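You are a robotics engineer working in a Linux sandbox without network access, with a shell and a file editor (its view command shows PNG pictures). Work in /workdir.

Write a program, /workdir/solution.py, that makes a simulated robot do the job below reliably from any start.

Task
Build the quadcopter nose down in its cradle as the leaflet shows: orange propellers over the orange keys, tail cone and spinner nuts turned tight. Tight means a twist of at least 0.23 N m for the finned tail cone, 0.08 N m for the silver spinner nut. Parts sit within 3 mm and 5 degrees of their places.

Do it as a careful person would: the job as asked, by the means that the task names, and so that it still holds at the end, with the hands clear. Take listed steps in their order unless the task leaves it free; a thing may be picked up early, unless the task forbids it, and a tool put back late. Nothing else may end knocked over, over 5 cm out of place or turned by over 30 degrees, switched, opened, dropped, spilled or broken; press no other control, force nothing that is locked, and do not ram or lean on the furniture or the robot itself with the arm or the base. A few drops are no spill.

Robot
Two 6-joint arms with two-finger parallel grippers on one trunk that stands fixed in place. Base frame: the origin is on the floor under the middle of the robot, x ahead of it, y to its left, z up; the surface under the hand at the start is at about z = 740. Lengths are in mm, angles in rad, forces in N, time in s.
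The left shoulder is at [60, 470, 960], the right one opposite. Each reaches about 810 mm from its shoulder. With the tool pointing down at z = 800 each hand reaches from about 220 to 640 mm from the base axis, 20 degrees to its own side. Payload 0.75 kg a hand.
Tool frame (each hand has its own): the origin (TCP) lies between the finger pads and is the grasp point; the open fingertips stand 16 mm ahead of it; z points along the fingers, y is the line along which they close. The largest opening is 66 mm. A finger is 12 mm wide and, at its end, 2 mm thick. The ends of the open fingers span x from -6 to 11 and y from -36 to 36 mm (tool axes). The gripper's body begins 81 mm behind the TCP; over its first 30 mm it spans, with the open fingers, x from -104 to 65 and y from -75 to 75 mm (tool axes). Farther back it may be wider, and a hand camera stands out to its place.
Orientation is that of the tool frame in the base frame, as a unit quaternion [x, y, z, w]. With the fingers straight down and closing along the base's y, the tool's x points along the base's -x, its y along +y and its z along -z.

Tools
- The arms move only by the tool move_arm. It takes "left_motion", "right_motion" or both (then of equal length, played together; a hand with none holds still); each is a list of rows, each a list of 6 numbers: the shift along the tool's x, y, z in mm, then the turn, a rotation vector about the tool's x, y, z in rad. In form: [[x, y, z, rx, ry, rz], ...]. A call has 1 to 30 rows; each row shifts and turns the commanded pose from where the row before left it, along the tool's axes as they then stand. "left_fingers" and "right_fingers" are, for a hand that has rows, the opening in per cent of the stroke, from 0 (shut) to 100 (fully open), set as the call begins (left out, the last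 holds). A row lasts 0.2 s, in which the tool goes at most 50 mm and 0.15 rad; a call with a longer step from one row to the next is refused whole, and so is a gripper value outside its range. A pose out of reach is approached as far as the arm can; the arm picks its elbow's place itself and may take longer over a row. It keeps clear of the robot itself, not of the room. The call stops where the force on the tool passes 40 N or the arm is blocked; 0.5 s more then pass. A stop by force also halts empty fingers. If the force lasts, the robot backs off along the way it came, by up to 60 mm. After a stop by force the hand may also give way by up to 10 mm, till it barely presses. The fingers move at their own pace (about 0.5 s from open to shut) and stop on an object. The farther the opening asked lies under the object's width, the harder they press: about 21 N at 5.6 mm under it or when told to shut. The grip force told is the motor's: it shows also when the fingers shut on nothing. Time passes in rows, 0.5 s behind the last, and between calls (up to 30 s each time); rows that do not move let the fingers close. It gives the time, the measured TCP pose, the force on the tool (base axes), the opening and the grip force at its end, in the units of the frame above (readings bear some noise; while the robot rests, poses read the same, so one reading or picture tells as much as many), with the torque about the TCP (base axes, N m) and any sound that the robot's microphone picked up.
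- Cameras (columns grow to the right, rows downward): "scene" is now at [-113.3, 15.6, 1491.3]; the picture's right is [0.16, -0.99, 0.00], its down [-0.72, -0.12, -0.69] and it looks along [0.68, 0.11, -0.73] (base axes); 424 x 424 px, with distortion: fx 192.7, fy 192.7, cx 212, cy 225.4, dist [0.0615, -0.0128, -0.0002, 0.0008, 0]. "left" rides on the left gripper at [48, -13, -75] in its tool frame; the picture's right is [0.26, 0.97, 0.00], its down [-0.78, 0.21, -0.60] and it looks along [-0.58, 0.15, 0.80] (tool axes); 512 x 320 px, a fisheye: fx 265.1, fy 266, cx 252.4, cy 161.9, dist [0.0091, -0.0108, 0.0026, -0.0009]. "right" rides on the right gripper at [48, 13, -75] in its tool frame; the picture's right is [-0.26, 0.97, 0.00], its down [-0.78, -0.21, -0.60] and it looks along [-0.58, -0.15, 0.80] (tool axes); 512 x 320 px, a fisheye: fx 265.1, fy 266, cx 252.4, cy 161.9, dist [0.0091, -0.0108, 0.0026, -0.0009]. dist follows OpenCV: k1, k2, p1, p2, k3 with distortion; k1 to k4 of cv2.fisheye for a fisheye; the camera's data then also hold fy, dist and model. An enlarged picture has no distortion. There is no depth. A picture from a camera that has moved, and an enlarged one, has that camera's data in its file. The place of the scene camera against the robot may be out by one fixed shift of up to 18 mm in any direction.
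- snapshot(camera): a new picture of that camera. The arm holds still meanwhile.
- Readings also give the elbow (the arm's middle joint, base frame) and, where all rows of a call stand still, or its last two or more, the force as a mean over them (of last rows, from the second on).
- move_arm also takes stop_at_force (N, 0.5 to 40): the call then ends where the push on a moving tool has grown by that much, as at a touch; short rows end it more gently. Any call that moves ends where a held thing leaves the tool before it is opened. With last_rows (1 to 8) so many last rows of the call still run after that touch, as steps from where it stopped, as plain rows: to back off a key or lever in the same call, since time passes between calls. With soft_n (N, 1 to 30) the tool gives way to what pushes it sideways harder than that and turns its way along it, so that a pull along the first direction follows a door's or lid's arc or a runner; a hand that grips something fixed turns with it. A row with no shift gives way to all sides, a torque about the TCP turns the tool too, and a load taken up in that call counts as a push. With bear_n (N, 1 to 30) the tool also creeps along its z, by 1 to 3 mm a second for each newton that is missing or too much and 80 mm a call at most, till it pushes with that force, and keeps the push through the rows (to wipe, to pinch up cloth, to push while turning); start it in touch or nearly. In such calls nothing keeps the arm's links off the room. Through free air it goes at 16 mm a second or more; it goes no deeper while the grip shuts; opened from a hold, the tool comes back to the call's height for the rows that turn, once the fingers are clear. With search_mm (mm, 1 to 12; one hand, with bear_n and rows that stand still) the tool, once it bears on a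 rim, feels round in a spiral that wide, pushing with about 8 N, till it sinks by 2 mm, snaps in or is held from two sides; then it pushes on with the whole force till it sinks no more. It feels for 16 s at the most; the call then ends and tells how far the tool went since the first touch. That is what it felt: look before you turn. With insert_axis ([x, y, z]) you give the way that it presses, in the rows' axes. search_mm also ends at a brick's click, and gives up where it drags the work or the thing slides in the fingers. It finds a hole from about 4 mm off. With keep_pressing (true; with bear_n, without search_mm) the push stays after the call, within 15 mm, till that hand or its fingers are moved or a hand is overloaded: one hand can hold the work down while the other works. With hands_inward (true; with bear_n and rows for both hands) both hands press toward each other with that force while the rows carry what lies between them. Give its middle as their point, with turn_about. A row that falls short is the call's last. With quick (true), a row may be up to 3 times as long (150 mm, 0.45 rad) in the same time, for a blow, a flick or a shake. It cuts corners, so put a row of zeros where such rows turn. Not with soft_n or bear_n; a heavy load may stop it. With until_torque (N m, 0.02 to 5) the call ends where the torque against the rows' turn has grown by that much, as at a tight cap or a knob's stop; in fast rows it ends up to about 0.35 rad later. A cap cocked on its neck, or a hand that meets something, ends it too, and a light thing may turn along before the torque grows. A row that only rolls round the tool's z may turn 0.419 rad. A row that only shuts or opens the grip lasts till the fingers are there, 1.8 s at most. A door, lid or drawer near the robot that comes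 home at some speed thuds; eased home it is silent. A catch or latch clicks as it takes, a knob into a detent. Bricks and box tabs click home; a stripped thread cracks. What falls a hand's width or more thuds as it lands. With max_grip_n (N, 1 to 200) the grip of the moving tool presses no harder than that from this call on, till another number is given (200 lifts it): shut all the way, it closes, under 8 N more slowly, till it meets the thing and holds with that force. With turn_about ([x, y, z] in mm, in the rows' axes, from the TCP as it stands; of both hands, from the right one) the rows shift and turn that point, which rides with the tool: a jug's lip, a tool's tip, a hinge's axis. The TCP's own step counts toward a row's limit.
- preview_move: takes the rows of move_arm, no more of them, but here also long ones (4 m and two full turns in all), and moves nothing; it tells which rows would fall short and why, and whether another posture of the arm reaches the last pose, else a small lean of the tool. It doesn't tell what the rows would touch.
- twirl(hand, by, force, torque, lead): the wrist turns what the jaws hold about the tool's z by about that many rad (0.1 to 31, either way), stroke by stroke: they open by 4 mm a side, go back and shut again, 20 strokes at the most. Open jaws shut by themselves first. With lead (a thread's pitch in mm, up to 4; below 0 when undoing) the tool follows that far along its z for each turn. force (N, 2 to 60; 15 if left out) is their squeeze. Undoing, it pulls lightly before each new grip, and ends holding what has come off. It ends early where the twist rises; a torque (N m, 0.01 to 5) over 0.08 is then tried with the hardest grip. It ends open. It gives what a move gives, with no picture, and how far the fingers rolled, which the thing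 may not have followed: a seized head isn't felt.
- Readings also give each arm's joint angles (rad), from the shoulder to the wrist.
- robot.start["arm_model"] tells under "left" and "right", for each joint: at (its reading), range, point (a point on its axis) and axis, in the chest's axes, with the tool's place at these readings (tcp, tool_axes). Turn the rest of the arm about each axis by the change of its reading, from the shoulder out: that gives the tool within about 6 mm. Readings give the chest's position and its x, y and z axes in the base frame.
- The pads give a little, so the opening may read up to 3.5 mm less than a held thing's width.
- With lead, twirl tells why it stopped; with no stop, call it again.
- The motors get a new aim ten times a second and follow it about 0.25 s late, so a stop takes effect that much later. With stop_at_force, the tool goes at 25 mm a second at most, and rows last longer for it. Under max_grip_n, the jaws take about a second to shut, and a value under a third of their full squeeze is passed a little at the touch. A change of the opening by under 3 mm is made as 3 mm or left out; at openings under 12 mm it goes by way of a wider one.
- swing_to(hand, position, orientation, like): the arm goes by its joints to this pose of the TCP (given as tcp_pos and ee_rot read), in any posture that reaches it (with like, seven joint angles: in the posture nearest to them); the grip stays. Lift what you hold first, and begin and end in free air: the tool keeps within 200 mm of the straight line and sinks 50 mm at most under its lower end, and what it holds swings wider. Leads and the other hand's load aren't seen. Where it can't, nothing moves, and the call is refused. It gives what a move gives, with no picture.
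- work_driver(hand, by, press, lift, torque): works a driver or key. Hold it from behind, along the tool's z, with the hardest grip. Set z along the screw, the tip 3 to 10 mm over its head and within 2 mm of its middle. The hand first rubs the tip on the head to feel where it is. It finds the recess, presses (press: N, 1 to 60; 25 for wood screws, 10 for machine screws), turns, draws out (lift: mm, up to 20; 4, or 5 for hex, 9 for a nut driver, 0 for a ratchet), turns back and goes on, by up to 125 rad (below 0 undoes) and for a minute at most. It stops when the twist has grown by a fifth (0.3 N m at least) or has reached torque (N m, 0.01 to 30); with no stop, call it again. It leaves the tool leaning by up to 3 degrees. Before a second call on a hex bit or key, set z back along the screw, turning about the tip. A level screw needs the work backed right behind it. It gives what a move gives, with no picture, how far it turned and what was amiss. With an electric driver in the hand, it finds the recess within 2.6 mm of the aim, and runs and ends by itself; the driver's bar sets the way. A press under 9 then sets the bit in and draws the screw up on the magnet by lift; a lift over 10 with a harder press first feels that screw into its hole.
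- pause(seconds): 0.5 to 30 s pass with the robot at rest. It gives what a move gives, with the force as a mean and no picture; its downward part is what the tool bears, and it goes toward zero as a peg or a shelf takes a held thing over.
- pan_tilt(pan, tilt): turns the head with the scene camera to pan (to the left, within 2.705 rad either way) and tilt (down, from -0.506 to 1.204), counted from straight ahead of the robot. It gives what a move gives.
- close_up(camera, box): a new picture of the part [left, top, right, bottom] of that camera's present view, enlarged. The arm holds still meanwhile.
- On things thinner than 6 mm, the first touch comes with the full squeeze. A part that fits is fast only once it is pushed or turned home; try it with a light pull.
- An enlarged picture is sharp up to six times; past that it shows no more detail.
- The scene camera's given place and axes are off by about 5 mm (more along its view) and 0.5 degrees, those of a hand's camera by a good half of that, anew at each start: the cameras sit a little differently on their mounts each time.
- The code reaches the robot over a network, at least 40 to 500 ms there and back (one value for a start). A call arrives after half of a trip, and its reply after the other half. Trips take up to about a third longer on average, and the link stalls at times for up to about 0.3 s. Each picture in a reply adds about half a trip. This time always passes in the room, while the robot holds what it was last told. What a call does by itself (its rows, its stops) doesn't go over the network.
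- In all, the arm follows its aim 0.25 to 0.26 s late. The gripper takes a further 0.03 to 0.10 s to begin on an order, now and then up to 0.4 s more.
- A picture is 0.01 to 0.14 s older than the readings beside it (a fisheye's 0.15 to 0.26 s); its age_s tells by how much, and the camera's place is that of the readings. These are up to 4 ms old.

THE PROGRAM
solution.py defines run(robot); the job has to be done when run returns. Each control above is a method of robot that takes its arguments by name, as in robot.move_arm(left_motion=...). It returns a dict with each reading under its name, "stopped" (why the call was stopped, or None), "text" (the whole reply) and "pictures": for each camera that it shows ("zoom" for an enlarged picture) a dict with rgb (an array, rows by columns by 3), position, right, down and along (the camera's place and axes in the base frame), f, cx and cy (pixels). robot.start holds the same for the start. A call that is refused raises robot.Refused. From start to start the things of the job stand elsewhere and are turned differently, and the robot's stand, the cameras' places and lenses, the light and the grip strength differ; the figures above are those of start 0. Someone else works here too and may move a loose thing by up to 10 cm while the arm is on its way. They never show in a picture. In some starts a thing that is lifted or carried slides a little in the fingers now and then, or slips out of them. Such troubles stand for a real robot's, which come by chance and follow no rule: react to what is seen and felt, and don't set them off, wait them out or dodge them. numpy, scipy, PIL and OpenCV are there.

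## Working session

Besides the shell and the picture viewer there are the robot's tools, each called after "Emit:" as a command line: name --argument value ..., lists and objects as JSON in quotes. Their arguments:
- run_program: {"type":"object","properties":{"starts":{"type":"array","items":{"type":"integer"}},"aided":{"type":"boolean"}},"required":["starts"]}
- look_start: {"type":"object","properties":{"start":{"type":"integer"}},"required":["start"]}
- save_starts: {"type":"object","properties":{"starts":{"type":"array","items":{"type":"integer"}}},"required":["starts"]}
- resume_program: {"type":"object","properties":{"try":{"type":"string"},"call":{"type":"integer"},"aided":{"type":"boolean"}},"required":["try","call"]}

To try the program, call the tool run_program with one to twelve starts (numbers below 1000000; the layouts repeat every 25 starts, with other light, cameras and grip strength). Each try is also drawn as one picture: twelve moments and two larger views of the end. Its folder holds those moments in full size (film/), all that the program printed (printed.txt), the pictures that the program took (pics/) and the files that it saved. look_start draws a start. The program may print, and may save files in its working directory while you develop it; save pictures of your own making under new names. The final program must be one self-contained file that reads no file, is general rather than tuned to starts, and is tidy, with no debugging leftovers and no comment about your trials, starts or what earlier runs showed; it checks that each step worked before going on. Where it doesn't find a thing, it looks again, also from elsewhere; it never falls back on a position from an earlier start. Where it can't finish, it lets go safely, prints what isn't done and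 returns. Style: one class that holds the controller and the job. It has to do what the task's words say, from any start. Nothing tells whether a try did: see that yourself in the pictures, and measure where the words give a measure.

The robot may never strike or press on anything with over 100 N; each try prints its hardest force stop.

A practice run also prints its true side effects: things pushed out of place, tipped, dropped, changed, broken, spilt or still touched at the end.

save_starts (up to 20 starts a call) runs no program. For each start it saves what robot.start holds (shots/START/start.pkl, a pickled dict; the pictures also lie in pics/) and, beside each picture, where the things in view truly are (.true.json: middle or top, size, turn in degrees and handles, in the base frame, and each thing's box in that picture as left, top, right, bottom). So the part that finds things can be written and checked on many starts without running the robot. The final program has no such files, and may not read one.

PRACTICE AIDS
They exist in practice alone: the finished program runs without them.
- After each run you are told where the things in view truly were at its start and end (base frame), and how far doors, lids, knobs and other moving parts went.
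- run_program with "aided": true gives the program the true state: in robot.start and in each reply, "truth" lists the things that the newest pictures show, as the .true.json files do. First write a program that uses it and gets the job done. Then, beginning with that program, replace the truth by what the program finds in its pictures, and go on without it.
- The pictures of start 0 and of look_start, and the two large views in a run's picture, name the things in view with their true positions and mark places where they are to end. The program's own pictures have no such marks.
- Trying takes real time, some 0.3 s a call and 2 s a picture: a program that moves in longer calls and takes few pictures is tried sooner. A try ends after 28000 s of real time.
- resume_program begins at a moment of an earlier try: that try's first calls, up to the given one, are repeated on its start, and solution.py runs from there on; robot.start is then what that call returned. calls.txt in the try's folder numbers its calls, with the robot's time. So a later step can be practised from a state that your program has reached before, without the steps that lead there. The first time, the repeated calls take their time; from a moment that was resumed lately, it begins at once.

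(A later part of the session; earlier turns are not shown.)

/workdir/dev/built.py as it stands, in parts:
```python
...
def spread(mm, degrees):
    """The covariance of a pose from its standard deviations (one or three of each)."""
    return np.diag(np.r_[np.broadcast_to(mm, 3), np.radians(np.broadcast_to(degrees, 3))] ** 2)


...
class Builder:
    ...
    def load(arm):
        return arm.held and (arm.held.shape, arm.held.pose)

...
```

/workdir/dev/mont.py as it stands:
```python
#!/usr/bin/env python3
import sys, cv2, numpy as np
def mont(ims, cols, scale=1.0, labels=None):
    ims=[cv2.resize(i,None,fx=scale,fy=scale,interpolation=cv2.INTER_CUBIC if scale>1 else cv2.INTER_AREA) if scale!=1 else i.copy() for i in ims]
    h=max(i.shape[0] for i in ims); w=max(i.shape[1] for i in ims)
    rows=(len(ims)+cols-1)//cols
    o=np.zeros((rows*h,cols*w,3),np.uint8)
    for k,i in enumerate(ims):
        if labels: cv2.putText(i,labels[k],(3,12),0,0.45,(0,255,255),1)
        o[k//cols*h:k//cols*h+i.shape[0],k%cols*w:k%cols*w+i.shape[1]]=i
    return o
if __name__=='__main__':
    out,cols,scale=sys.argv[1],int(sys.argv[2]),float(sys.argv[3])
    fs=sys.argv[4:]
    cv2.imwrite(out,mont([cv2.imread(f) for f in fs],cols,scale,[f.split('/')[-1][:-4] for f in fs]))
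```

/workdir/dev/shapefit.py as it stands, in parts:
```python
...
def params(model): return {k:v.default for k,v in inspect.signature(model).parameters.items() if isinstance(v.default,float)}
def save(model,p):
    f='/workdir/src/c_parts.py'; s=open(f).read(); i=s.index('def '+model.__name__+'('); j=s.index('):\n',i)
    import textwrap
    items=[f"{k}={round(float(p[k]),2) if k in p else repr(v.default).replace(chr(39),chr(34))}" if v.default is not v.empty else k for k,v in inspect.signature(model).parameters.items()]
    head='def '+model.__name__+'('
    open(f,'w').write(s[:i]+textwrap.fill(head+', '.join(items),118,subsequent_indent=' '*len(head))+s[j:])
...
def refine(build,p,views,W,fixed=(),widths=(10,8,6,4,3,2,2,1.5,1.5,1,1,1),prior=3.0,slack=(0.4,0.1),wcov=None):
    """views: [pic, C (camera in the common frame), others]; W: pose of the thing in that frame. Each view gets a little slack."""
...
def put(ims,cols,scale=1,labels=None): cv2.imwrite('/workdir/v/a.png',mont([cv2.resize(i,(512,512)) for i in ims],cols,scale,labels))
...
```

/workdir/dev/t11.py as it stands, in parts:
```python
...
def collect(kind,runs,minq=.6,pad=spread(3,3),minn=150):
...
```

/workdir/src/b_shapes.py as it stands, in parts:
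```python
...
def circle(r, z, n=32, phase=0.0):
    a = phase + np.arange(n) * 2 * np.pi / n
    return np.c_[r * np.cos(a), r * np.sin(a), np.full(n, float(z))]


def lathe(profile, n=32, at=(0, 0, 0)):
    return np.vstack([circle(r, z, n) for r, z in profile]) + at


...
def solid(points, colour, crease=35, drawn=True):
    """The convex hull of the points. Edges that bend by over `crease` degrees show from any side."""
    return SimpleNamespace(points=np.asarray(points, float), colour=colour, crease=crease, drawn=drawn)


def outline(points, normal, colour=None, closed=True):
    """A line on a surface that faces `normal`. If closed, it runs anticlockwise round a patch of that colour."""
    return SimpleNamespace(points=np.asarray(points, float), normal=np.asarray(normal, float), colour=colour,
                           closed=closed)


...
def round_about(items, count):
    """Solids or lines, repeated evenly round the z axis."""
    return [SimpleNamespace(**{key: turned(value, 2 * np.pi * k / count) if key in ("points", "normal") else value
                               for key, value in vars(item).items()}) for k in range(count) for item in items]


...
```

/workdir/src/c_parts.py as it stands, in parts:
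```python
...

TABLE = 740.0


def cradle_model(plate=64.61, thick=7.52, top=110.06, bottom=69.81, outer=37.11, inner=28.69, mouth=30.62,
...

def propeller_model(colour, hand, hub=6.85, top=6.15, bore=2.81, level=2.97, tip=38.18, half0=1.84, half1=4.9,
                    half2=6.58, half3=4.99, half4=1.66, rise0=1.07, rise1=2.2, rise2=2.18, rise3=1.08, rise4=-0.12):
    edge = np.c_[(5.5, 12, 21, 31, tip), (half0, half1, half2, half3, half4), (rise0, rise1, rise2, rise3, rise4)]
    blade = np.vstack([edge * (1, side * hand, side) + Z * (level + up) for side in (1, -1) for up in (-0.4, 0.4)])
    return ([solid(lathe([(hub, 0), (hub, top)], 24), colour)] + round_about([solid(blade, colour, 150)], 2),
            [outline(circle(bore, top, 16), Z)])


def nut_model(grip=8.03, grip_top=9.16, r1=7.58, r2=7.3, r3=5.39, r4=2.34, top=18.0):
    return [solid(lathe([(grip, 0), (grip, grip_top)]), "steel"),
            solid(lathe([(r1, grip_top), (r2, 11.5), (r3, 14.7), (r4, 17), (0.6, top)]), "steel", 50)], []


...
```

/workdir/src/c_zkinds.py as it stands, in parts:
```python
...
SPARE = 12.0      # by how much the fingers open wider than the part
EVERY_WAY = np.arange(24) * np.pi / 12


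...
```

```bash
cd /workdir; cat dev/harness.py dev/core.py dev/fits.py dev/show.py dev/t11.py dev/shapefit.py
```

```text
from core import *
import pickle,os,time,sys,traceback,copy
np.set_printoptions(precision=2,suppress=True,linewidth=200)
def truth_kind(n):
    for k in ('fuselage','wing holder','parts holder','wing','pack','controller','cone','orange propeller','white propeller','nut'):
        if k in n: return k
def truth_pose(t,kind):
    sh=shape_of(*KINDS[kind].model); R=rz(np.radians(t['yaw']))
    if kind=='fuselage' and t['tilt']>170: R=R@rx(np.pi)
    if kind=='wing': R=R@(ry(np.radians(t['tilt'])) if t['tilt']<30 else rx(np.radians(t['tilt'])))
    return pose(R,np.array(t['centre'])-R@sh.middle)
def draw(pic,fit,expected=None,shape=None,label=''):
    im=(255*(pic.rgb[...,::-1]/255.)**0.7).astype(np.uint8)
    if fit is not None:
        for (u,v),k in zip(project(pic,apply(fit.pose,fit.edges.points))+.5,fit.fits): im[max(int(v),0):int(v)+2,max(int(u),0):int(u)+2]=(0,255,0) if k>0.35 else (0,0,255)
    cv2.putText(im,label,(3,28),0,0.55,(0,255,255),1); return im
class Dev(Builder):
    verbose=1
    def __init__(s,robot):
        s.log=[]; s.moves=[]; s.n=0; s.calls=0; s.tag=''; s.now=0; os.makedirs('fits',exist_ok=True); super().__init__(robot)
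    def say(s,*a): print(f'[{s.now:.0f}s cpu{time.process_time():.0f} c{s.calls}]',*a,flush=True)
    def call(s,name,**k):
        r=super().call(name,**k); s.calls+=1; s.now=r['time']; s.last=r
        odd=[l for l in r['text'].split('\n') if l and not l.startswith(('time:','left_','right_','chest','head pan','left joints allow','right joints allow'))]
        if odd and getattr(s,'texts',1): s.say('   TEXT',' | '.join(odd)[:300])
        return r
    def follow(s,arm,path,*a,**k):
        q0=inverse(arm.hand,arm.read); path=np.array(path); prev=path[-2] if len(path)>1 else s.joints(arm)
        want=path[-1]-s.error_slopes(arm,path[-1])@arm.errors
        r=super().follow(arm,path,*a,**k)
        s.moves.append(dict(hand=arm.hand,q0=q0,want=want,last=path[-1]-prev,cmd=inverse(arm.hand,arm.command),q=inverse(arm.hand,arm.read),held=arm.held and arm.held.kind,tag=s.tag,rows=len(path)))
        return r
    def enlarge(s,camera,points,**k):
        p=super().enlarge(camera,points,**k)
        if p is not None:
            s.calls+=1
            if getattr(s,'keep',0): s.log.append(dict(tag=s.tag,cam=camera.name,pic=dict(rgb=p.rgb,f=p.f,cx=p.centre[0]+.5,cy=p.centre[1]+.5,position=p.told[:3,3],right=p.told[:3,0],down=p.told[:3,1],along=p.told[:3,2]),
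                C=s.where(camera),things=[(t.kind,s.where(t)) for t in s.things],arms={a.hand:(s.joints(a),a.opening,s.where(a)) for a in s.arms}))
        return p
    def seen(s,pic,camera,thing,expected,fit):
        s.n+=1; d=gap(expected,fit.pose); mv=apply(fit.pose,thing.shape.middle)-apply(expected,thing.shape.middle)
        lab=f'{s.n} {camera.name} {thing.kind} q{fit.quality:.2f} n{fit.count} d{np.hypot(*mv[:2]):.1f}/{mv[2]:.1f} r{np.degrees(np.linalg.norm(d[3:])):.1f}'
        cv2.imwrite(f'fits/{s.n}.jpg',draw(pic,fit,label=lab))
        if s.verbose: s.say('  fit',lab)
    def from_truth(s,truth,kinds=None):
        for t in truth:
            k=truth_kind(t['name'])
            if k in KINDS and (kinds is None or k in kinds): s.add_thing(k,truth_pose(t,k),spread(1.5,3))
    def named(s,kind): return [t for t in s.things if t.kind==kind]
    def dump(s): pickle.dump(s.log,open('log.pkl','wb')); pickle.dump(s.moves,open('moves.pkl','wb'))
    def checkpoint(s,name):
        d={k:v for k,v in vars(s).items() if k not in('robot','log','moves','last')}; shapes=[(t,t.shape) for t in s.things]
        for t in s.things: t.shape=None
        pickle.dump(d,open(f'ck_{name}.pkl','wb'))
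        for t,sh in shapes: t.shape=sh
        s.say('CHECKPOINT',name,'time',s.now)
    @classmethod
    def resume(cls,robot,path):
        s=cls.__new__(cls); vars(s).update(pickle.load(open(path,'rb'))); s.robot=robot; s.log=[]; s.moves=[]; os.makedirs('fits',exist_ok=True)
        for t in s.things: t.shape=shape_of(*KINDS[t.kind].model)
        return s
def guarded(f):
    def run(robot):
        box=[]
        try: f(robot,box)
        except Exception: print(traceback.format_exc()[-1500:])
        finally:
            if box: box[0].dump()
    return run
def start0(robot,box):
    b=Dev.resume(robot,'/workdir/runs/010_start0/ck_cal.pkl'); box.append(b)
    for a in b.arms: a.leads=np.array([-FRICTION,FRICTION])
    for t in b.things:
        if t.kind!='cradle': t.pose=shift(11.5,3.5,.4)@t.pose
    b.add_thing('leaflet',shift(760,170,740),spread(1,1))
    return b
box_=box
KINDS['leaflet']=kind((lambda:([solid(box_((-40,40),200,(0,270)),'white')],[]),))
import glob as _g, os as _o
def _build():
    return ''.join(open(f).read()+('' if f.split('/')[-1][0] in 'efghijk' else '\n\n') for f in ['/workdir/src/_head.py']+sorted(_g.glob('/workdir/src/[a-z]_*.py')))
_s=_build()
if not _o.path.exists('/workdir/dev/built.py') or open('/workdir/dev/built.py').read()!=_s:
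    open(f'/workdir/dev/built.{_o.getpid()}','w').write(_s); _o.replace(f'/workdir/dev/built.{_o.getpid()}','/workdir/dev/built.py')
exec(compile(_s,'/workdir/dev/built.py','exec'),globals())
import sys,glob,cv2
from mont import mont
d=glob.glob(f'/workdir/runs/{int(sys.argv[1].split(":")[0]):03d}_start{(sys.argv[1].split(":")+["*"])[1]}')[0]
ix=[]
for a in sys.argv[4:]:
    p=list(map(int,a.split('-'))); ix+=range(p[0],p[-1]+1)
cv2.imwrite('/workdir/v/a.png',mont([cv2.resize(cv2.imread(f'{d}/fits/{i}.jpg'),(512,512)) for i in ix],int(sys.argv[2]),float(sys.argv[3])))
import sys,pickle,cv2,glob,numpy as np
from mont import mont
def load(run,s=''): return pickle.load(open(glob.glob(f'/workdir/runs/{int(run):03d}_start{s or "*"}')[0]+'/log.pkl','rb'))
def bgr(e,g=0.7): return (255*(e['pic']['rgb'][...,::-1]/255.)**g).astype(np.uint8)
if __name__=='__main__':
    L=load(sys.argv[1]); cols=int(sys.argv[2]); sc=float(sys.argv[3]); sel=sys.argv[4:]
    idx=[]
    for a in sel:
        if a.isdigit(): idx.append(int(a))
        else: idx+=[i for i,e in enumerate(L) if e['tag']==a.rstrip('*') and (('dist' in e['pic'])==a.endswith('*'))]
    cv2.imwrite('/workdir/v/a.png',mont([bgr(L[i]) for i in idx],cols,sc,[f"{i} {L[i]['tag']}" for i in idx]))
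from shapefit import *
def collect(kind,runs,minq=.6,pad=spread(3,3),minn=150):
    V=[]; sh=shape_of(*KINDS[kind].model)
    for r in runs:
        for e in load(r):
            if e['cam']=='scene': continue
            p=make_picture(e['pic']); off=shift(11.5,3.5,.4) if r==12 else np.eye(4)
            e['things']=[(k,off@T) for k,T in e['things']]
            for i,(k,T) in enumerate(e['things']):
                c=apply(inv(e['C'])@T,sh.middle)
                if k==kind and 40<c[2]<260 and np.abs(project(p,c)-p.size/2).max()<150:
                    o=screens_of(e,i); f=best_fit(p,sh,inv(e['C'])@T,pad,o,rng)
                    if f and f.quality>minq and f.count>minn: V.append((p,inv(f.pose),o))
    return V
if __name__=='__main__':
    V=collect('wing',(12,17),.66,minn=250); print(len(V))
    P=params(wing_model)
    W,ims=refine(wing_model,P,V,np.eye(4),widths=(6,5,4,3,2,2,1.5,1,1,1),slack=(3,2),wcov=spread(.1,.05),fixed=('back','can','fat2'))
    save(wing_model,P); put(ims[:24],6,0.62)
from harness import *
import core,inspect,re
from show import load,bgr,mont
rng=np.random.default_rng(0)
def params(model): return {k:v.default for k,v in inspect.signature(model).parameters.items() if isinstance(v.default,float)}
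def save(model,p):
    f='/workdir/src/c_parts.py'; s=open(f).read(); i=s.index('def '+model.__name__+'('); j=s.index('):\n',i)
    import textwrap
    items=[f"{k}={round(float(p[k]),2) if k in p else repr(v.default).replace(chr(39),chr(34))}" if v.default is not v.empty else k for k,v in inspect.signature(model).parameters.items()]
    head='def '+model.__name__+'('
    open(f,'w').write(s[:i]+textwrap.fill(head+', '.join(items),118,subsequent_indent=' '*len(head))+s[j:])
def overlay(pic,shape,T,others=(),scale=1.0):
    im=(255*(pic.rgb[...,::-1]/255.)**0.65).astype(np.uint8)
    im=cv2.resize(im,None,fx=scale,fy=scale,interpolation=cv2.INTER_CUBIC)
    e=visible_edges(pic,shape,T,others,count=500)
    if len(e.index):
        f=match_peaks(*edge_peaks(pic,e,3),np.zeros(len(e.index)),1.2)[1]
        for (u,v),k in zip((e.pixels+.5)*scale,f): im[int(v):int(v)+2,int(u):int(u)+2]=(0,255,0) if k>0.35 else (0,0,255)
    return im
def screens_of(e,skip=None):
    Ci=inv(e['C']); o=[]
    for i,(k,T) in enumerate(e['things']):
        if i!=skip and k in KINDS: o.append((shape_of(*KINDS[k].model),Ci@T,1.0))
    for h,(q,w,T) in e['arms'].items():
        o.append((fingers_shape(round(max(w,0))),Ci@T,2.0))
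        if h!=e['cam']: o.append((shape_of(palm_model,SIDE[h]),Ci@T,3.0))
    return o
def refine(build,p,views,W,fixed=(),widths=(10,8,6,4,3,2,2,1.5,1.5,1,1,1),prior=3.0,slack=(0.4,0.1),wcov=None):
    """views: [pic, C (camera in the common frame), others]; W: pose of the thing in that frame. Each view gets a little slack."""
    keys=[k for k in p if k not in fixed]; n=len(keys)
    sc=np.array([0.05 if k=='twist' else 1 for k in keys]); p0=np.array([p[k] for k in keys],float)
    cor=lambda p:np.vstack([s.points for l in build(**p) for s in l])
    D=[np.zeros(6) for v in views]; Si=np.linalg.inv(spread(*slack)); W0=W.copy(); Wi=np.linalg.inv(spread(5,8) if wcov is None else wcov)
    for w in widths:
        sh=make_shape(*build(**p)); V=cor(p)
        dV=np.array([(cor({**p,k:p[k]+1e-4})-V)/1e-4 for k in keys]).reshape(n,len(V),3)
        H=np.zeros((n+6+6*len(views),)*2); g=np.zeros(len(H)); Q=[]
        for vi,(pic,C,o) in enumerate(views):
            T=inv(C)@W@step(D[vi]); e=visible_edges(pic,sh,T,o,count=1200)
            own=n+6+6*vi+np.arange(6); ix=np.r_[np.arange(n+6),own]; H[np.ix_(own,own)]+=Si; g[own]-=Si@D[vi]
            if len(e.index)<10: Q.append(0); continue
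            Jp=np.einsum('ni,nij->nj',e.normals,pixel_slopes(pic,T,e.points))
            en,s=sh.ends[e.index],sh.share[e.index][None,:,None]
            dP=dV[:,en[:,0]]*(1-s)+dV[:,en[:,1]]*s
            J=np.c_[np.einsum('knj,nj->nk',dP,Jp[:,:3]),Jp,Jp]
            found,fit=match_peaks(*edge_peaks(pic,e,int(2.5*w)+1),np.zeros(len(J)),w)
            wt=fit/w**2*0.5; Q.append(fit.mean())
            H[np.ix_(ix,ix)]+=J.T@(J*wt[:,None]); g[ix]+=J.T@(wt*found)
        H[np.arange(n),np.arange(n)]+=1/(prior*sc)**2+0.3/sc**2; g[:n]+=(p0-[p[k] for k in keys])/(prior*sc)**2
        H[n:n+6,n:n+6]+=Wi; g[n:n+6]+=Wi@gap(W,W0)
        d=np.linalg.solve(H,g)
        for k,x in zip(keys,d): p[k]+=x
        W=W@step(d[n:n+6])
        for vi in range(len(views)): D[vi]+=d[n+6+6*vi:n+12+6*vi]
    sd=np.sqrt(np.diag(np.linalg.inv(H)))[:n]
    print(' '.join(f"{k}={p[k]:.2f}"+('?' if s>0.3 else '') for k,s in zip(keys,sd))); print('Q',np.array(Q),'W',W[:3,3],W[:3,2],'maxD',np.abs(D).max(0)*[1,1,1,57,57,57])
    sh=make_shape(*build(**p))
    return W,[overlay(pic,sh,inv(C)@W@step(d),o) for (pic,C,o),d in zip(views,D)]
def put(ims,cols,scale=1,labels=None): cv2.imwrite('/workdir/v/a.png',mont([cv2.resize(i,(512,512)) for i in ims],cols,scale,labels))
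def views_of(L,tag,xy=None,kind=None):
    E=[e for e in L if e['tag']==tag]; kind=kind or tag
    i=min((i for i,(k,T) in enumerate(E[0]['things']) if k==kind),key=lambda i:0 if xy is None else np.linalg.norm(E[0]['things'][i][1][:2,3]-xy))
    return [(make_picture(e['pic']),e['C'],screens_of(e,i)) for e in E],E[0]['things'][i][1]
def multi_search(sh,V,W,mm=(8,8,3),yaw=3):
    E=[visible_edges(p,sh,inv(C)@W,o,count=150) for p,C,o in V]
    best=np.zeros((1,4)); sd=np.r_[mm,np.radians(yaw)]
    for level,k in ((5,1),(4,.4),(4,.2),(3,.1),(3,.05),(2,.03)):
        U=best[rng.integers(len(best),size=3000)]+rng.normal(size=(3000,4))*sd*k
        Ws=pose(rz(U[:,3])@W[:3,:3],W[:3,3]+U[:,:3])
        sc=sum(edge_score(p,level,project(p,apply(inv(C)@Ws,e.points)),e.bins) for (p,C,o),e in zip(V,E) if len(e.index)>10)
        i=np.argsort(-sc)[:30]; best=U[i]
    print('offset',best[0][:3],np.degrees(best[0][3]).round(1)); return Ws[i[0]]
```

View /workdir/start0/pics/000_scene.png

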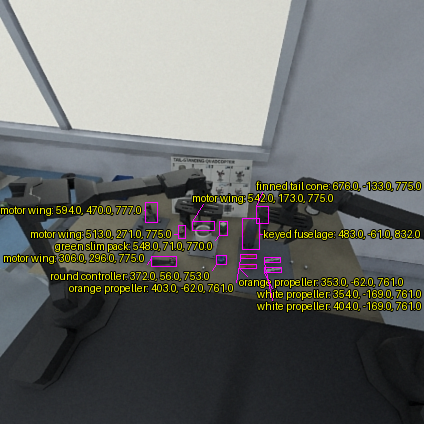

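```bash
cd /workdir; ls runs/019_start0 runs/018_start0; cat runs/019_start0/printed.txt | cut -c1-200 | head -60; python3 -c "
import json;d=json.load(open('shots/0/pics/000_scene.true.json')) if 0 else None
"; ls shots/0 shots/0/pics; cat shots/0/pics/*scene*.true.json | head -c 2500
```

```text
runs/018_start0:
calls.txt
ck_wing.pkl
film
film.png
fits
log.pkl
moves.pkl
pics
printed.txt
solution.py

runs/019_start0:
calls.txt
ck_prop.pkl
film
film.png
fits
log.pkl
moves.pkl
pics
printed.txt
solution.py
[387s cpu2 c272] PART orange propeller [414.5 -58.5 757.9] True
[387s cpu2 c272] 0.67 [ 3.82 -0.   16.21] [-0.5   0.   -0.87] [-0. -1.  0.]
[398s cpu3 c278] grip orange propeller width 13.7 11.2 [-0.63 -0.68 -0.31  0.13 -0.02 -0.01]
[430s cpu7 c306] inhand [-1.44 -0.7   1.1  -1.61 -1.08  0.2 ] [0.16 0.17 0.14]
[430s cpu7 c306] lined orange propeller [ 0.13 -0.19 19.1 ] rot [-0.14 -0.69 -0.1 ] [0.5, -1.7, -0.1] 11.2
[430s cpu7 c306] CHECKPOINT prop time 429.9
[431s cpu7 c307] probe orange propeller [-1.49  1.15 14.47] rot [ 0.    0.65 -0.25] [5.2, 5.0, 3.0] 11.2
[431s cpu8 c313]     seen orange propeller [-3.08  0.95 14.08] rot [-5.39  0.82 -0.43] [5.2, 5.0, 3.0] 11.2
[439s cpu8 c318] probe orange propeller [-0.43  0.27  8.44] rot [-0.03  0.1   0.07] [2.7, 3.3, 1.6] 11.2
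[439s cpu9 c324]     seen orange propeller [-0.78  0.47  9.16] rot [0.2 0.4 0.1] [2.7, 3.3, 1.6] 11.2
[447s cpu9 c329] probe orange propeller [ 0.86 -0.31  8.49] rot [-0.21 -0.08 -0.24] [-0.8, -1.6, 0.0] 11.2
[447s cpu10 c335]     seen orange propeller [ 1.57 -0.71  9.08] rot [ 2.19 -0.21  0.13] [-0.8, -1.6, 0.0] 11.2
[452s cpu10 c338] probe orange propeller [1.43 0.47 7.31] rot [-0.05 -0.55 -0.06] [3.1, 4.9, 0.3] 11.2
[452s cpu11 c344]     seen orange propeller [0.66 0.41 5.96] rot [-0.23 -0.21 -0.29] [3.1, 4.9, 0.3] 11.2
[457s cpu11 c346] probe orange propeller [0.64 0.73 6.52] rot [-0.08 -0.1  -0.12] [4.0, 5.9, 0.0] 11.2
[457s cpu12 c352]     seen orange propeller [-0.87  0.69  5.73] rot [-0.37  0.23 -0.16] [4.0, 5.9, 0.0] 11.2
[464s cpu12 c357] probe orange propeller [ 0.13  0.31 10.11] rot [-0.24  0.16 -0.25] [3.5, 5.3, 1.4] 11.2
[464s cpu13 c363]     seen orange propeller [-0.26  0.09 10.21] rot [-0.17  0.19 -0.22] [3.5, 5.3, 1.4] 11.2
[468s cpu13 c365] probe orange propeller [-0.72  0.15 13.58] rot [-0.16  0.28 -0.26] [0.1, 0.8, 1.2] 11.2
[468s cpu13 c371]     seen orange propeller [-1.02  0.22 13.19] rot [-0.08  0.35 -0.27] [0.1, 0.8, 1.2] 11.2
[473s cpu13 c374] probe orange propeller [-0.91 -0.12 13.82] rot [-0.12  0.28 -0.03] [2.0, 2.8, 1.2] 11.2
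[473s cpu14 c380]     seen orange propeller [-0.83 -0.01 12.55] rot [-0.04  0.3  -0.01] [2.0, 2.8, 1.2] 11.2
[479s cpu14 c384] probe orange propeller [-0.4   0.7  12.58] rot [-0.12  0.22 -0.33] [1.3, 2.8, 0.6] 11.2
[479s cpu15 c390]     seen orange propeller [-0.67  0.66 12.94] rot [-1.8   0.89 -0.41] [1.3, 2.8, 0.6] 11.2
[486s cpu15 c395] probe orange propeller [-0.62  0.56 13.09] rot [-0.09  0.29 -0.17] [0.4, -0.9, -0.5] 11.2
[486s cpu16 c401]     seen orange propeller [-0.9   0.55 13.49] rot [ 0.05  0.32 -0.09] [0.4, -0.9, -0.5] 11.2
[491s cpu16 c404] probe orange propeller [-0.32 -0.34 11.92] rot [-0.16  0.2   0.18] [1.0, 2.4, 2.2] 11.2
[491s cpu17 c410]     seen orange propeller [-0.68 -0.15 11.78] rot [-0.16  0.29  0.18] [1.0, 2.4, 2.2] 11.2
[497s cpu17 c413] probe orange propeller [-1.38 -0.1  12.85] rot [-0.08  0.49  0.1 ] [0.9, 1.1, 1.2] 11.2
[497s cpu18 c419]     seen orange propeller [-1.44  0.09 12.8 ] rot [0.03 0.58 0.18] [0.9, 1.1, 1.2] 11.2
[501s cpu18 c421] probe orange propeller [-1.63 -0.41 16.33] rot [-0.09  0.52  0.13] [1.1, 1.1, 2.0] 11.2
[501s cpu19 c427]     seen orange propeller [-1.81 -0.29 16.5 ] rot [-0.99  0.73 -0.01] [1.1, 1.1, 2.0] 11.2
[505s cpu19 c429] probe orange propeller [-1.18 -0.51 13.12] rot [0.05 0.18 0.14] [3.8, 5.2, 1.7] 11.2
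[505s cpu20 c435]     seen orange propeller [-1.22 -0.17 13.18] rot [0.12 0.29 0.13] [3.8, 5.2, 1.7] 11.2
shots/0:
pics
start.pkl

shots/0/pics:
000_left.json
000_left.png
000_left.true.json
000_right.json
000_right.png
000_right.true.json
000_scene.json
000_scene.png
000_scene.true.json
{"time_s": 0.0, "things": [{"name": "keyed fuselage", "centre": [483.0, -61.0, 832.0], "size": [66.0, 56.0, 172.0], "yaw": -90.0, "tilt": 180, "foot_top_z": [746.0, 918.0], "box": [242, 218, 259, 249]}, {"name": "green slim pack", "centre": [548.0, 71.0, 770.0], "size": [30.0, 30.0, 61.0], "yaw": 57.0, "tilt": 0, "foot_top_z": [740.0, 801.0], "box": [219, 221, 227, 235]}, {"name": "round controller", "centre": [372.0, 56.0, 753.0], "size": [46.0, 46.0, 26.0], "yaw": -172.0, "tilt": 0, "foot_top_z": [740.0, 766.0], "box": [216, 255, 226, 264]}, {"name": "motor wing", "centre": [306.0, 296.0, 775.0], "size": [102.0, 29.0, 82.0], "yaw": -82.0, "tilt": 9, "foot_top_z": [726.0, 823.0], "box": [151, 256, 176, 266]}, {"name": "orange propeller", "centre": [353.0, -62.0, 761.0], "size": [76.0, 14.0, 7.0], "yaw": -70.0, "tilt": 0, "foot_top_z": [758.0, 765.0], "box": [239, 264, 256, 268]}, {"name": "motor wing", "centre": [594.0, 470.0, 777.0], "size": [102.0, 29.0, 82.0], "yaw": 45.0, "tilt": 13, "foot_top_z": [726.0, 828.0], "box": [145, 202, 157, 222]}, {"name": "white propeller", "centre": [354.0, -169.0, 761.0], "size": [76.0, 14.0, 7.0], "yaw": -70.0, "tilt": 0, "foot_top_z": [758.0, 765.0], "box": [264, 267, 281, 272]}, {"name": "motor wing", "centre": [513.0, 271.0, 775.0], "size": [102.0, 29.0, 82.0], "yaw": -178.0, "tilt": 9, "foot_top_z": [726.0, 823.0], "box": [178, 225, 185, 238]}, {"name": "orange propeller", "centre": [403.0, -62.0, 761.0], "size": [76.0, 14.0, 7.0], "yaw": -70.0,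 "tilt": 0, "foot_top_z": [758.0, 765.0], "box": [240, 254, 256, 258]}, {"name": "motor wing", "centre": [542.0, 173.0, 775.0], "size": [102.0, 29.0, 82.0], "yaw": 101.0, "tilt": 9, "foot_top_z": [726.0, 823.0], "box": [192, 221, 214, 230]}, {"name": "white propeller", "centre": [404.0, -169.0, 761.0], "size": [76.0, 14.0, 7.0], "yaw": -70.0, "tilt": 0, "foot_top_z": [758.0, 765.0], "box": [264, 257, 280, 262]}, {"name": "finned tail cone", "centre": [676.0, -133.0, 775.0], "size": [88.0, 88.0, 70.0], "yaw": -110.0, "tilt": 0, "foot_top_z": [740.0, 810.0], "box": [256, 206, 268, 223]}, {"name": "silver spinner nut", "centre": [599.0, -335.0, 749.0], "size": [16.0, 16.0, 18.0], "yaw": -121.0, "tilt": 0, "foot_top_z": [740.0, 758.0]}, {"name": "silver spinner nut", "centre": [319.0, 125.0, 749.0], "size": [16.0, 16.0, 18.0], "yaw": -112.0, "tilt": 0, "foot_top_z": [740.0, 758.0]}, {"name": "silver spinner nut", "centre": [400.0, -314.0, 749.0], "size": [16.0, 16.0, 18.0], "yaw
```

```bash
cd /workdir/dev; export OPENBLAS_NUM_THREADS=1; python3 - <<'E'
from show import *
L=load(19); print(len(L))
L12=load(12); print([(i,e['tag']) for i,e in enumerate(L12)])
E
python3 fits.py 19 6 0.62 $(ls /workdir/runs/019_start0/fits | sed 's/.jpg//' | sort -n | head -18)
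```

```text
109
[(0, 'stand'), (1, 'stand'), (2, 'fingers'), (3, 'fingers'), (4, 'fingers'), (5, 'fingers'), (6, 'wing'), (7, 'wing'), (8, 'wing'), (9, 'wing'), (10, 'wing'), (11, 'wing'), (12, 'wing'), (13, 'wing'), (14, 'controller'), (15, 'controller'), (16, 'controller'), (17, 'controller'), (18, 'controller'), (19, 'controller'), (20, 'nut'), (21, 'nut'), (22, 'nut'), (23, 'nut'), (24, 'nut'), (25, 'pack'), (26, 'pack'), (27, 'pack'), (28, 'pack'), (29, 'pack'), (30, 'cradle'), (31, 'cradle'), (32, 'cradle'), (33, 'fingers'), (34, 'fingers'), (35, 'fingers'), (36, 'fingers'), (37, 'fuselage'), (38, 'fuselage'), (39, 'fuselage'), (40, 'fuselage'), (41, 'fuselage'), (42, 'fuselage'), (43, 'fuselage'), (44, 'fuselage'), (45, 'cone'), (46, 'cone'), (47, 'cone'), (48, 'cone'), (49, 'cone'), (50, 'cone'), (51, 'orange propeller'), (52, 'orange propeller'), (53, 'orange propeller'), (54, 'orange propeller'), (55, 'orange propeller'), (56, 'orange propeller'), (57, 'white propeller'), (58, 'white propeller'), (59, 'white propeller'), (60, 'white propeller'), (61, 'white propeller'), (62, 'scene'), (63, 'scene'), (64, 'scene'), (65, 'scene'), (66, 'scene'), (67, 'scene'), (68, 'scene'), (69, 'scene'), (70, 'leaflet')]
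```

View /workdir/v/a.png

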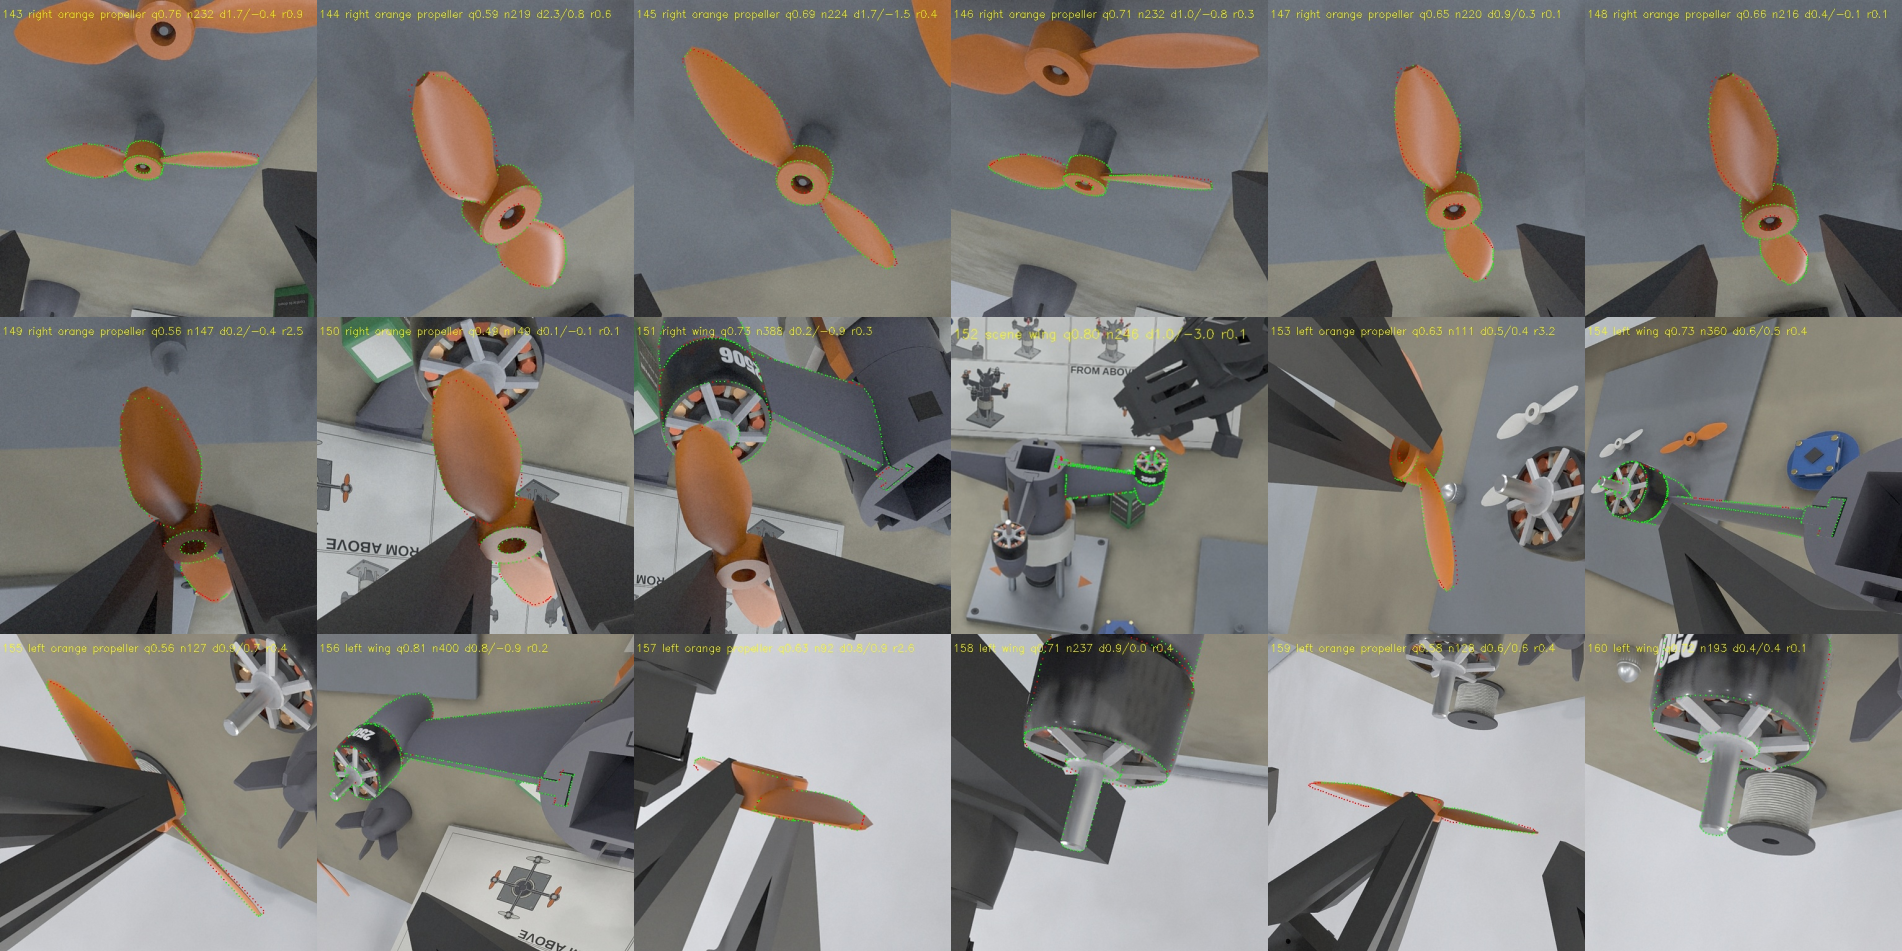

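```bash
cd /workdir/dev; export OPENBLAS_NUM_THREADS=1; python3 - <<'E'
import re
f='/workdir/src/c_parts.py'; s=open(f).read()
i=s.index('def propeller_model'); j=s.index('def nut_model')
s=s[:i]+'''def propeller_model(colour, hand, hub=6.85, top=6.15, bore=2.81, level=2.97, tip=38.18, half0=1.84, half1=4.2, half2=6.0,
                    half3=6.3, half4=5.0, half5=3.5, half6=1.66, rise0=1.3, rise1=2.2, rise2=2.4, rise3=2.0, rise4=1.3,
                    rise5=0.8, rise6=0.3, root_thick=1.0, tip_thick=0.5):
    edge = np.c_[(6, 11, 17, 23.5, 30, 35, tip), (half0, half1, half2, half3, half4, half5, half6),
                 (rise0, rise1, rise2, rise3, rise4, rise5, rise6)]
    sections = [[(r, hand * half * np.cos(a), level + rise * np.cos(a) + thick * np.sin(a)) for a in EVERY_WAY[::3]]
                for (r, half, rise), thick in zip(edge, np.linspace(root_thick, tip_thick, len(edge)))]
    blade = [solid(a + b, colour, 150) for a, b in zip(sections, sections[1:])]
    return [solid(lathe([(hub, 0), (hub, top)], 24), colour)] + round_about(blade, 2), [outline(circle(bore, top, 16), Z)]


'''+s[j:]
s=s.replace("TABLE = 740.0\n","TABLE = 740.0\nEVERY_WAY = np.arange(24) * np.pi / 12\n")
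open(f,'w').write(s)
f='/workdir/src/c_zkinds.py'; s=open(f).read().replace("EVERY_WAY = np.arange(24) * np.pi / 12\n",""); open(f,'w').write(s)
E
cat > t12.py <<'E'
from t11 import *
V=collect('orange propeller',(12,19),.5,minn=120); print(len(V))
V=V[:22]
P=params(propeller_model)
b=lambda **p:propeller_model('orange',1,**p)
W,ims=refine(b,P,V,np.eye(4),widths=(6,5,4,3,2,2,1.5,1,1,1),slack=(2,3),wcov=spread(.1,.05),fixed=('hub',))
save(propeller_model,P); put(ims[:18],6,0.62)
E
time python3 t12.py
```

```text
45
top=6.25 bore=2.82 level=3.04 tip=38.04 half0=2.35 half1=3.91 half2=6.20 half3=6.31 half4=5.32 half5=4.11 half6=2.34 rise0=1.03 rise1=1.87 rise2=2.43 rise3=2.07 rise4=1.46 rise5=1.27 rise6=0.48 root_thick=0.90 tip_thick=1.17
Q [0.67 0.56 0.67 0.68 0.65 0.75 0.73 0.54 0.63 0.72 0.6  0.6  0.59 0.61 0.65 0.6  0.69 0.63 0.68 0.64 0.69 0.64] W [-0.02  0.01 -0.02] [-0. -0.  1.] maxD [1.64 0.78 1.   1.84 1.01 0.96]
real	0m14.092s
user	0m12.614s
sys	0m1.598s
```

View /workdir/v/a.png

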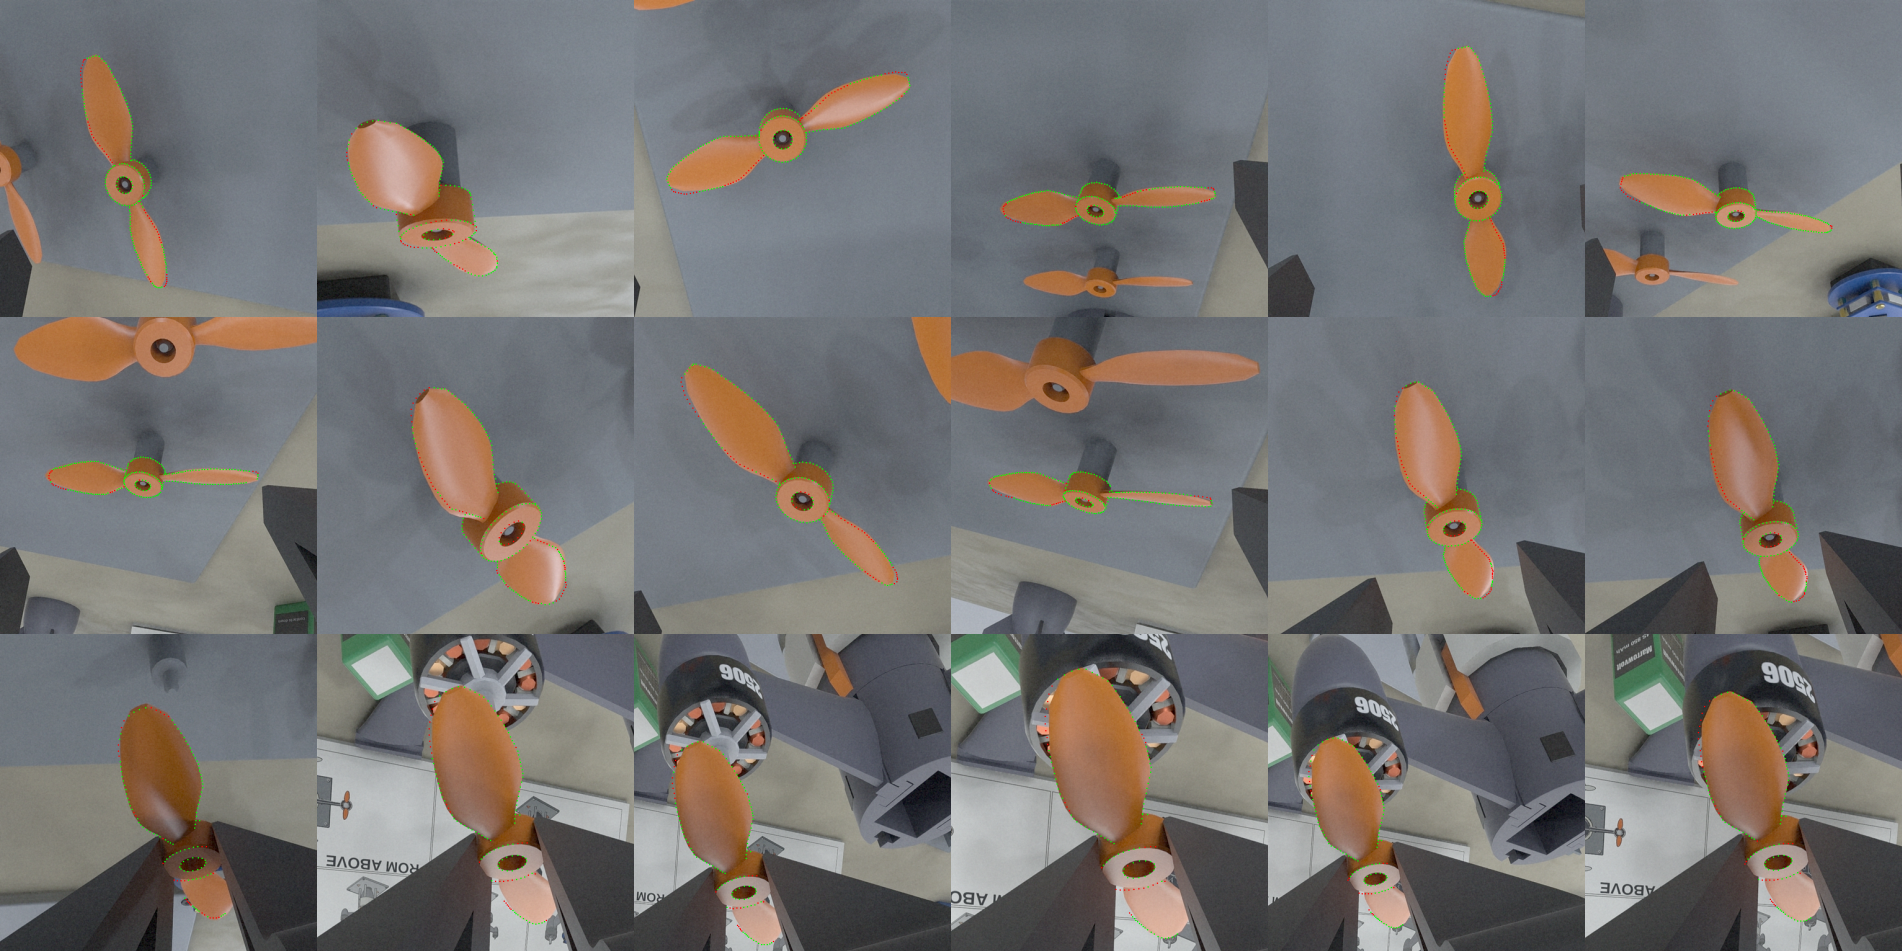

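```bash
cd /workdir/dev; export OPENBLAS_NUM_THREADS=1; python3 - <<'E'
f='/workdir/src/c_parts.py'; s=open(f).read()
i=s.index('def propeller_model'); j=s.index('def nut_model')
s=s[:i]+'''def propeller_model(colour, hand, hub=6.85, top=6.15, bore=2.81, level=3.04, tip=38.1, half0=2.3, half1=4.2, half2=6.2,
                    half3=6.3, half4=5.3, half5=4.0, half6=2.0, rise0=1.0, rise1=1.9, rise2=2.4, rise3=2.0, rise4=1.4,
                    rise5=0.9, rise6=0.4, root_thick=0.9, tip_thick=0.7, sweep0=0.0, sweep1=0.0, sweep2=0.0, sweep3=0.0,
                    sweep4=0.0, sweep5=0.0, sweep6=0.0):
    edge = np.c_[(6, 11, 17, 23.5, 30, 35, tip), (half0, half1, half2, half3, half4, half5, half6),
                 (rise0, rise1, rise2, rise3, rise4, rise5, rise6), (sweep0, sweep1, sweep2, sweep3, sweep4, sweep5, sweep6)]
    sections = [[(r, hand * (sweep + half * np.cos(a)), level + rise * (np.cos(a) + sweep / half) + thick * np.sin(a))
                 for a in EVERY_WAY[::3]]
                for (r, half, rise, sweep), thick in zip(edge, np.linspace(root_thick, tip_thick, len(edge)))]
    blade = [solid(a + b, colour, 150) for a, b in zip(sections, sections[1:])]
    return [solid(lathe([(hub, 0), (hub, top)], 24), colour)] + round_about(blade, 2), [outline(circle(bore, top, 16), Z)]


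'''+s[j:]
open(f,'w').write(s)
E
cat > t12.py <<'E'
from t11 import *
V=collect('orange propeller',(12,19),.5,minn=120); print(len(V))
V=V[:14]+V[14::6]
P=params(propeller_model)
b=lambda **p:propeller_model('orange',1,**p)
W,ims=refine(b,P,V,np.eye(4),widths=(12,10,8,6,6,5,4,4,3,3,2,2,1.5,1,1,1),slack=(2,5),wcov=spread(.1,.05),fixed=('hub',))
save(propeller_model,P); put(ims[:18],6,0.62)
E
time python3 t12.py
```

```text
45
top=6.16 bore=2.87 level=3.02 tip=38.10 half0=2.39 half1=4.34 half2=6.59 half3=6.44 half4=5.33 half5=3.83 half6=1.44 rise0=1.40 rise1=1.88 rise2=2.36 rise3=1.95 rise4=1.22 rise5=0.68 rise6=0.12 root_thick=0.91 tip_thick=0.38 sweep0=0.01 sweep1=0.25 sweep2=0.12 sweep3=-0.07 sweep4=-0.44 sweep5=-0.83 sweep6=-1.16
Q [0.9  0.73 0.9  0.88 0.9  0.89 0.89 0.79 0.86 0.85 0.85 0.85 0.72 0.69 0.7  0.72 0.76 0.72 0.72 0.72] W [-0.03 -0.   -0.02] [0. 0. 1.] maxD [2.29 0.49 1.4  2.58 1.63 1.47]
real	0m13.867s
user	0m12.472s
sys	0m1.506s
```

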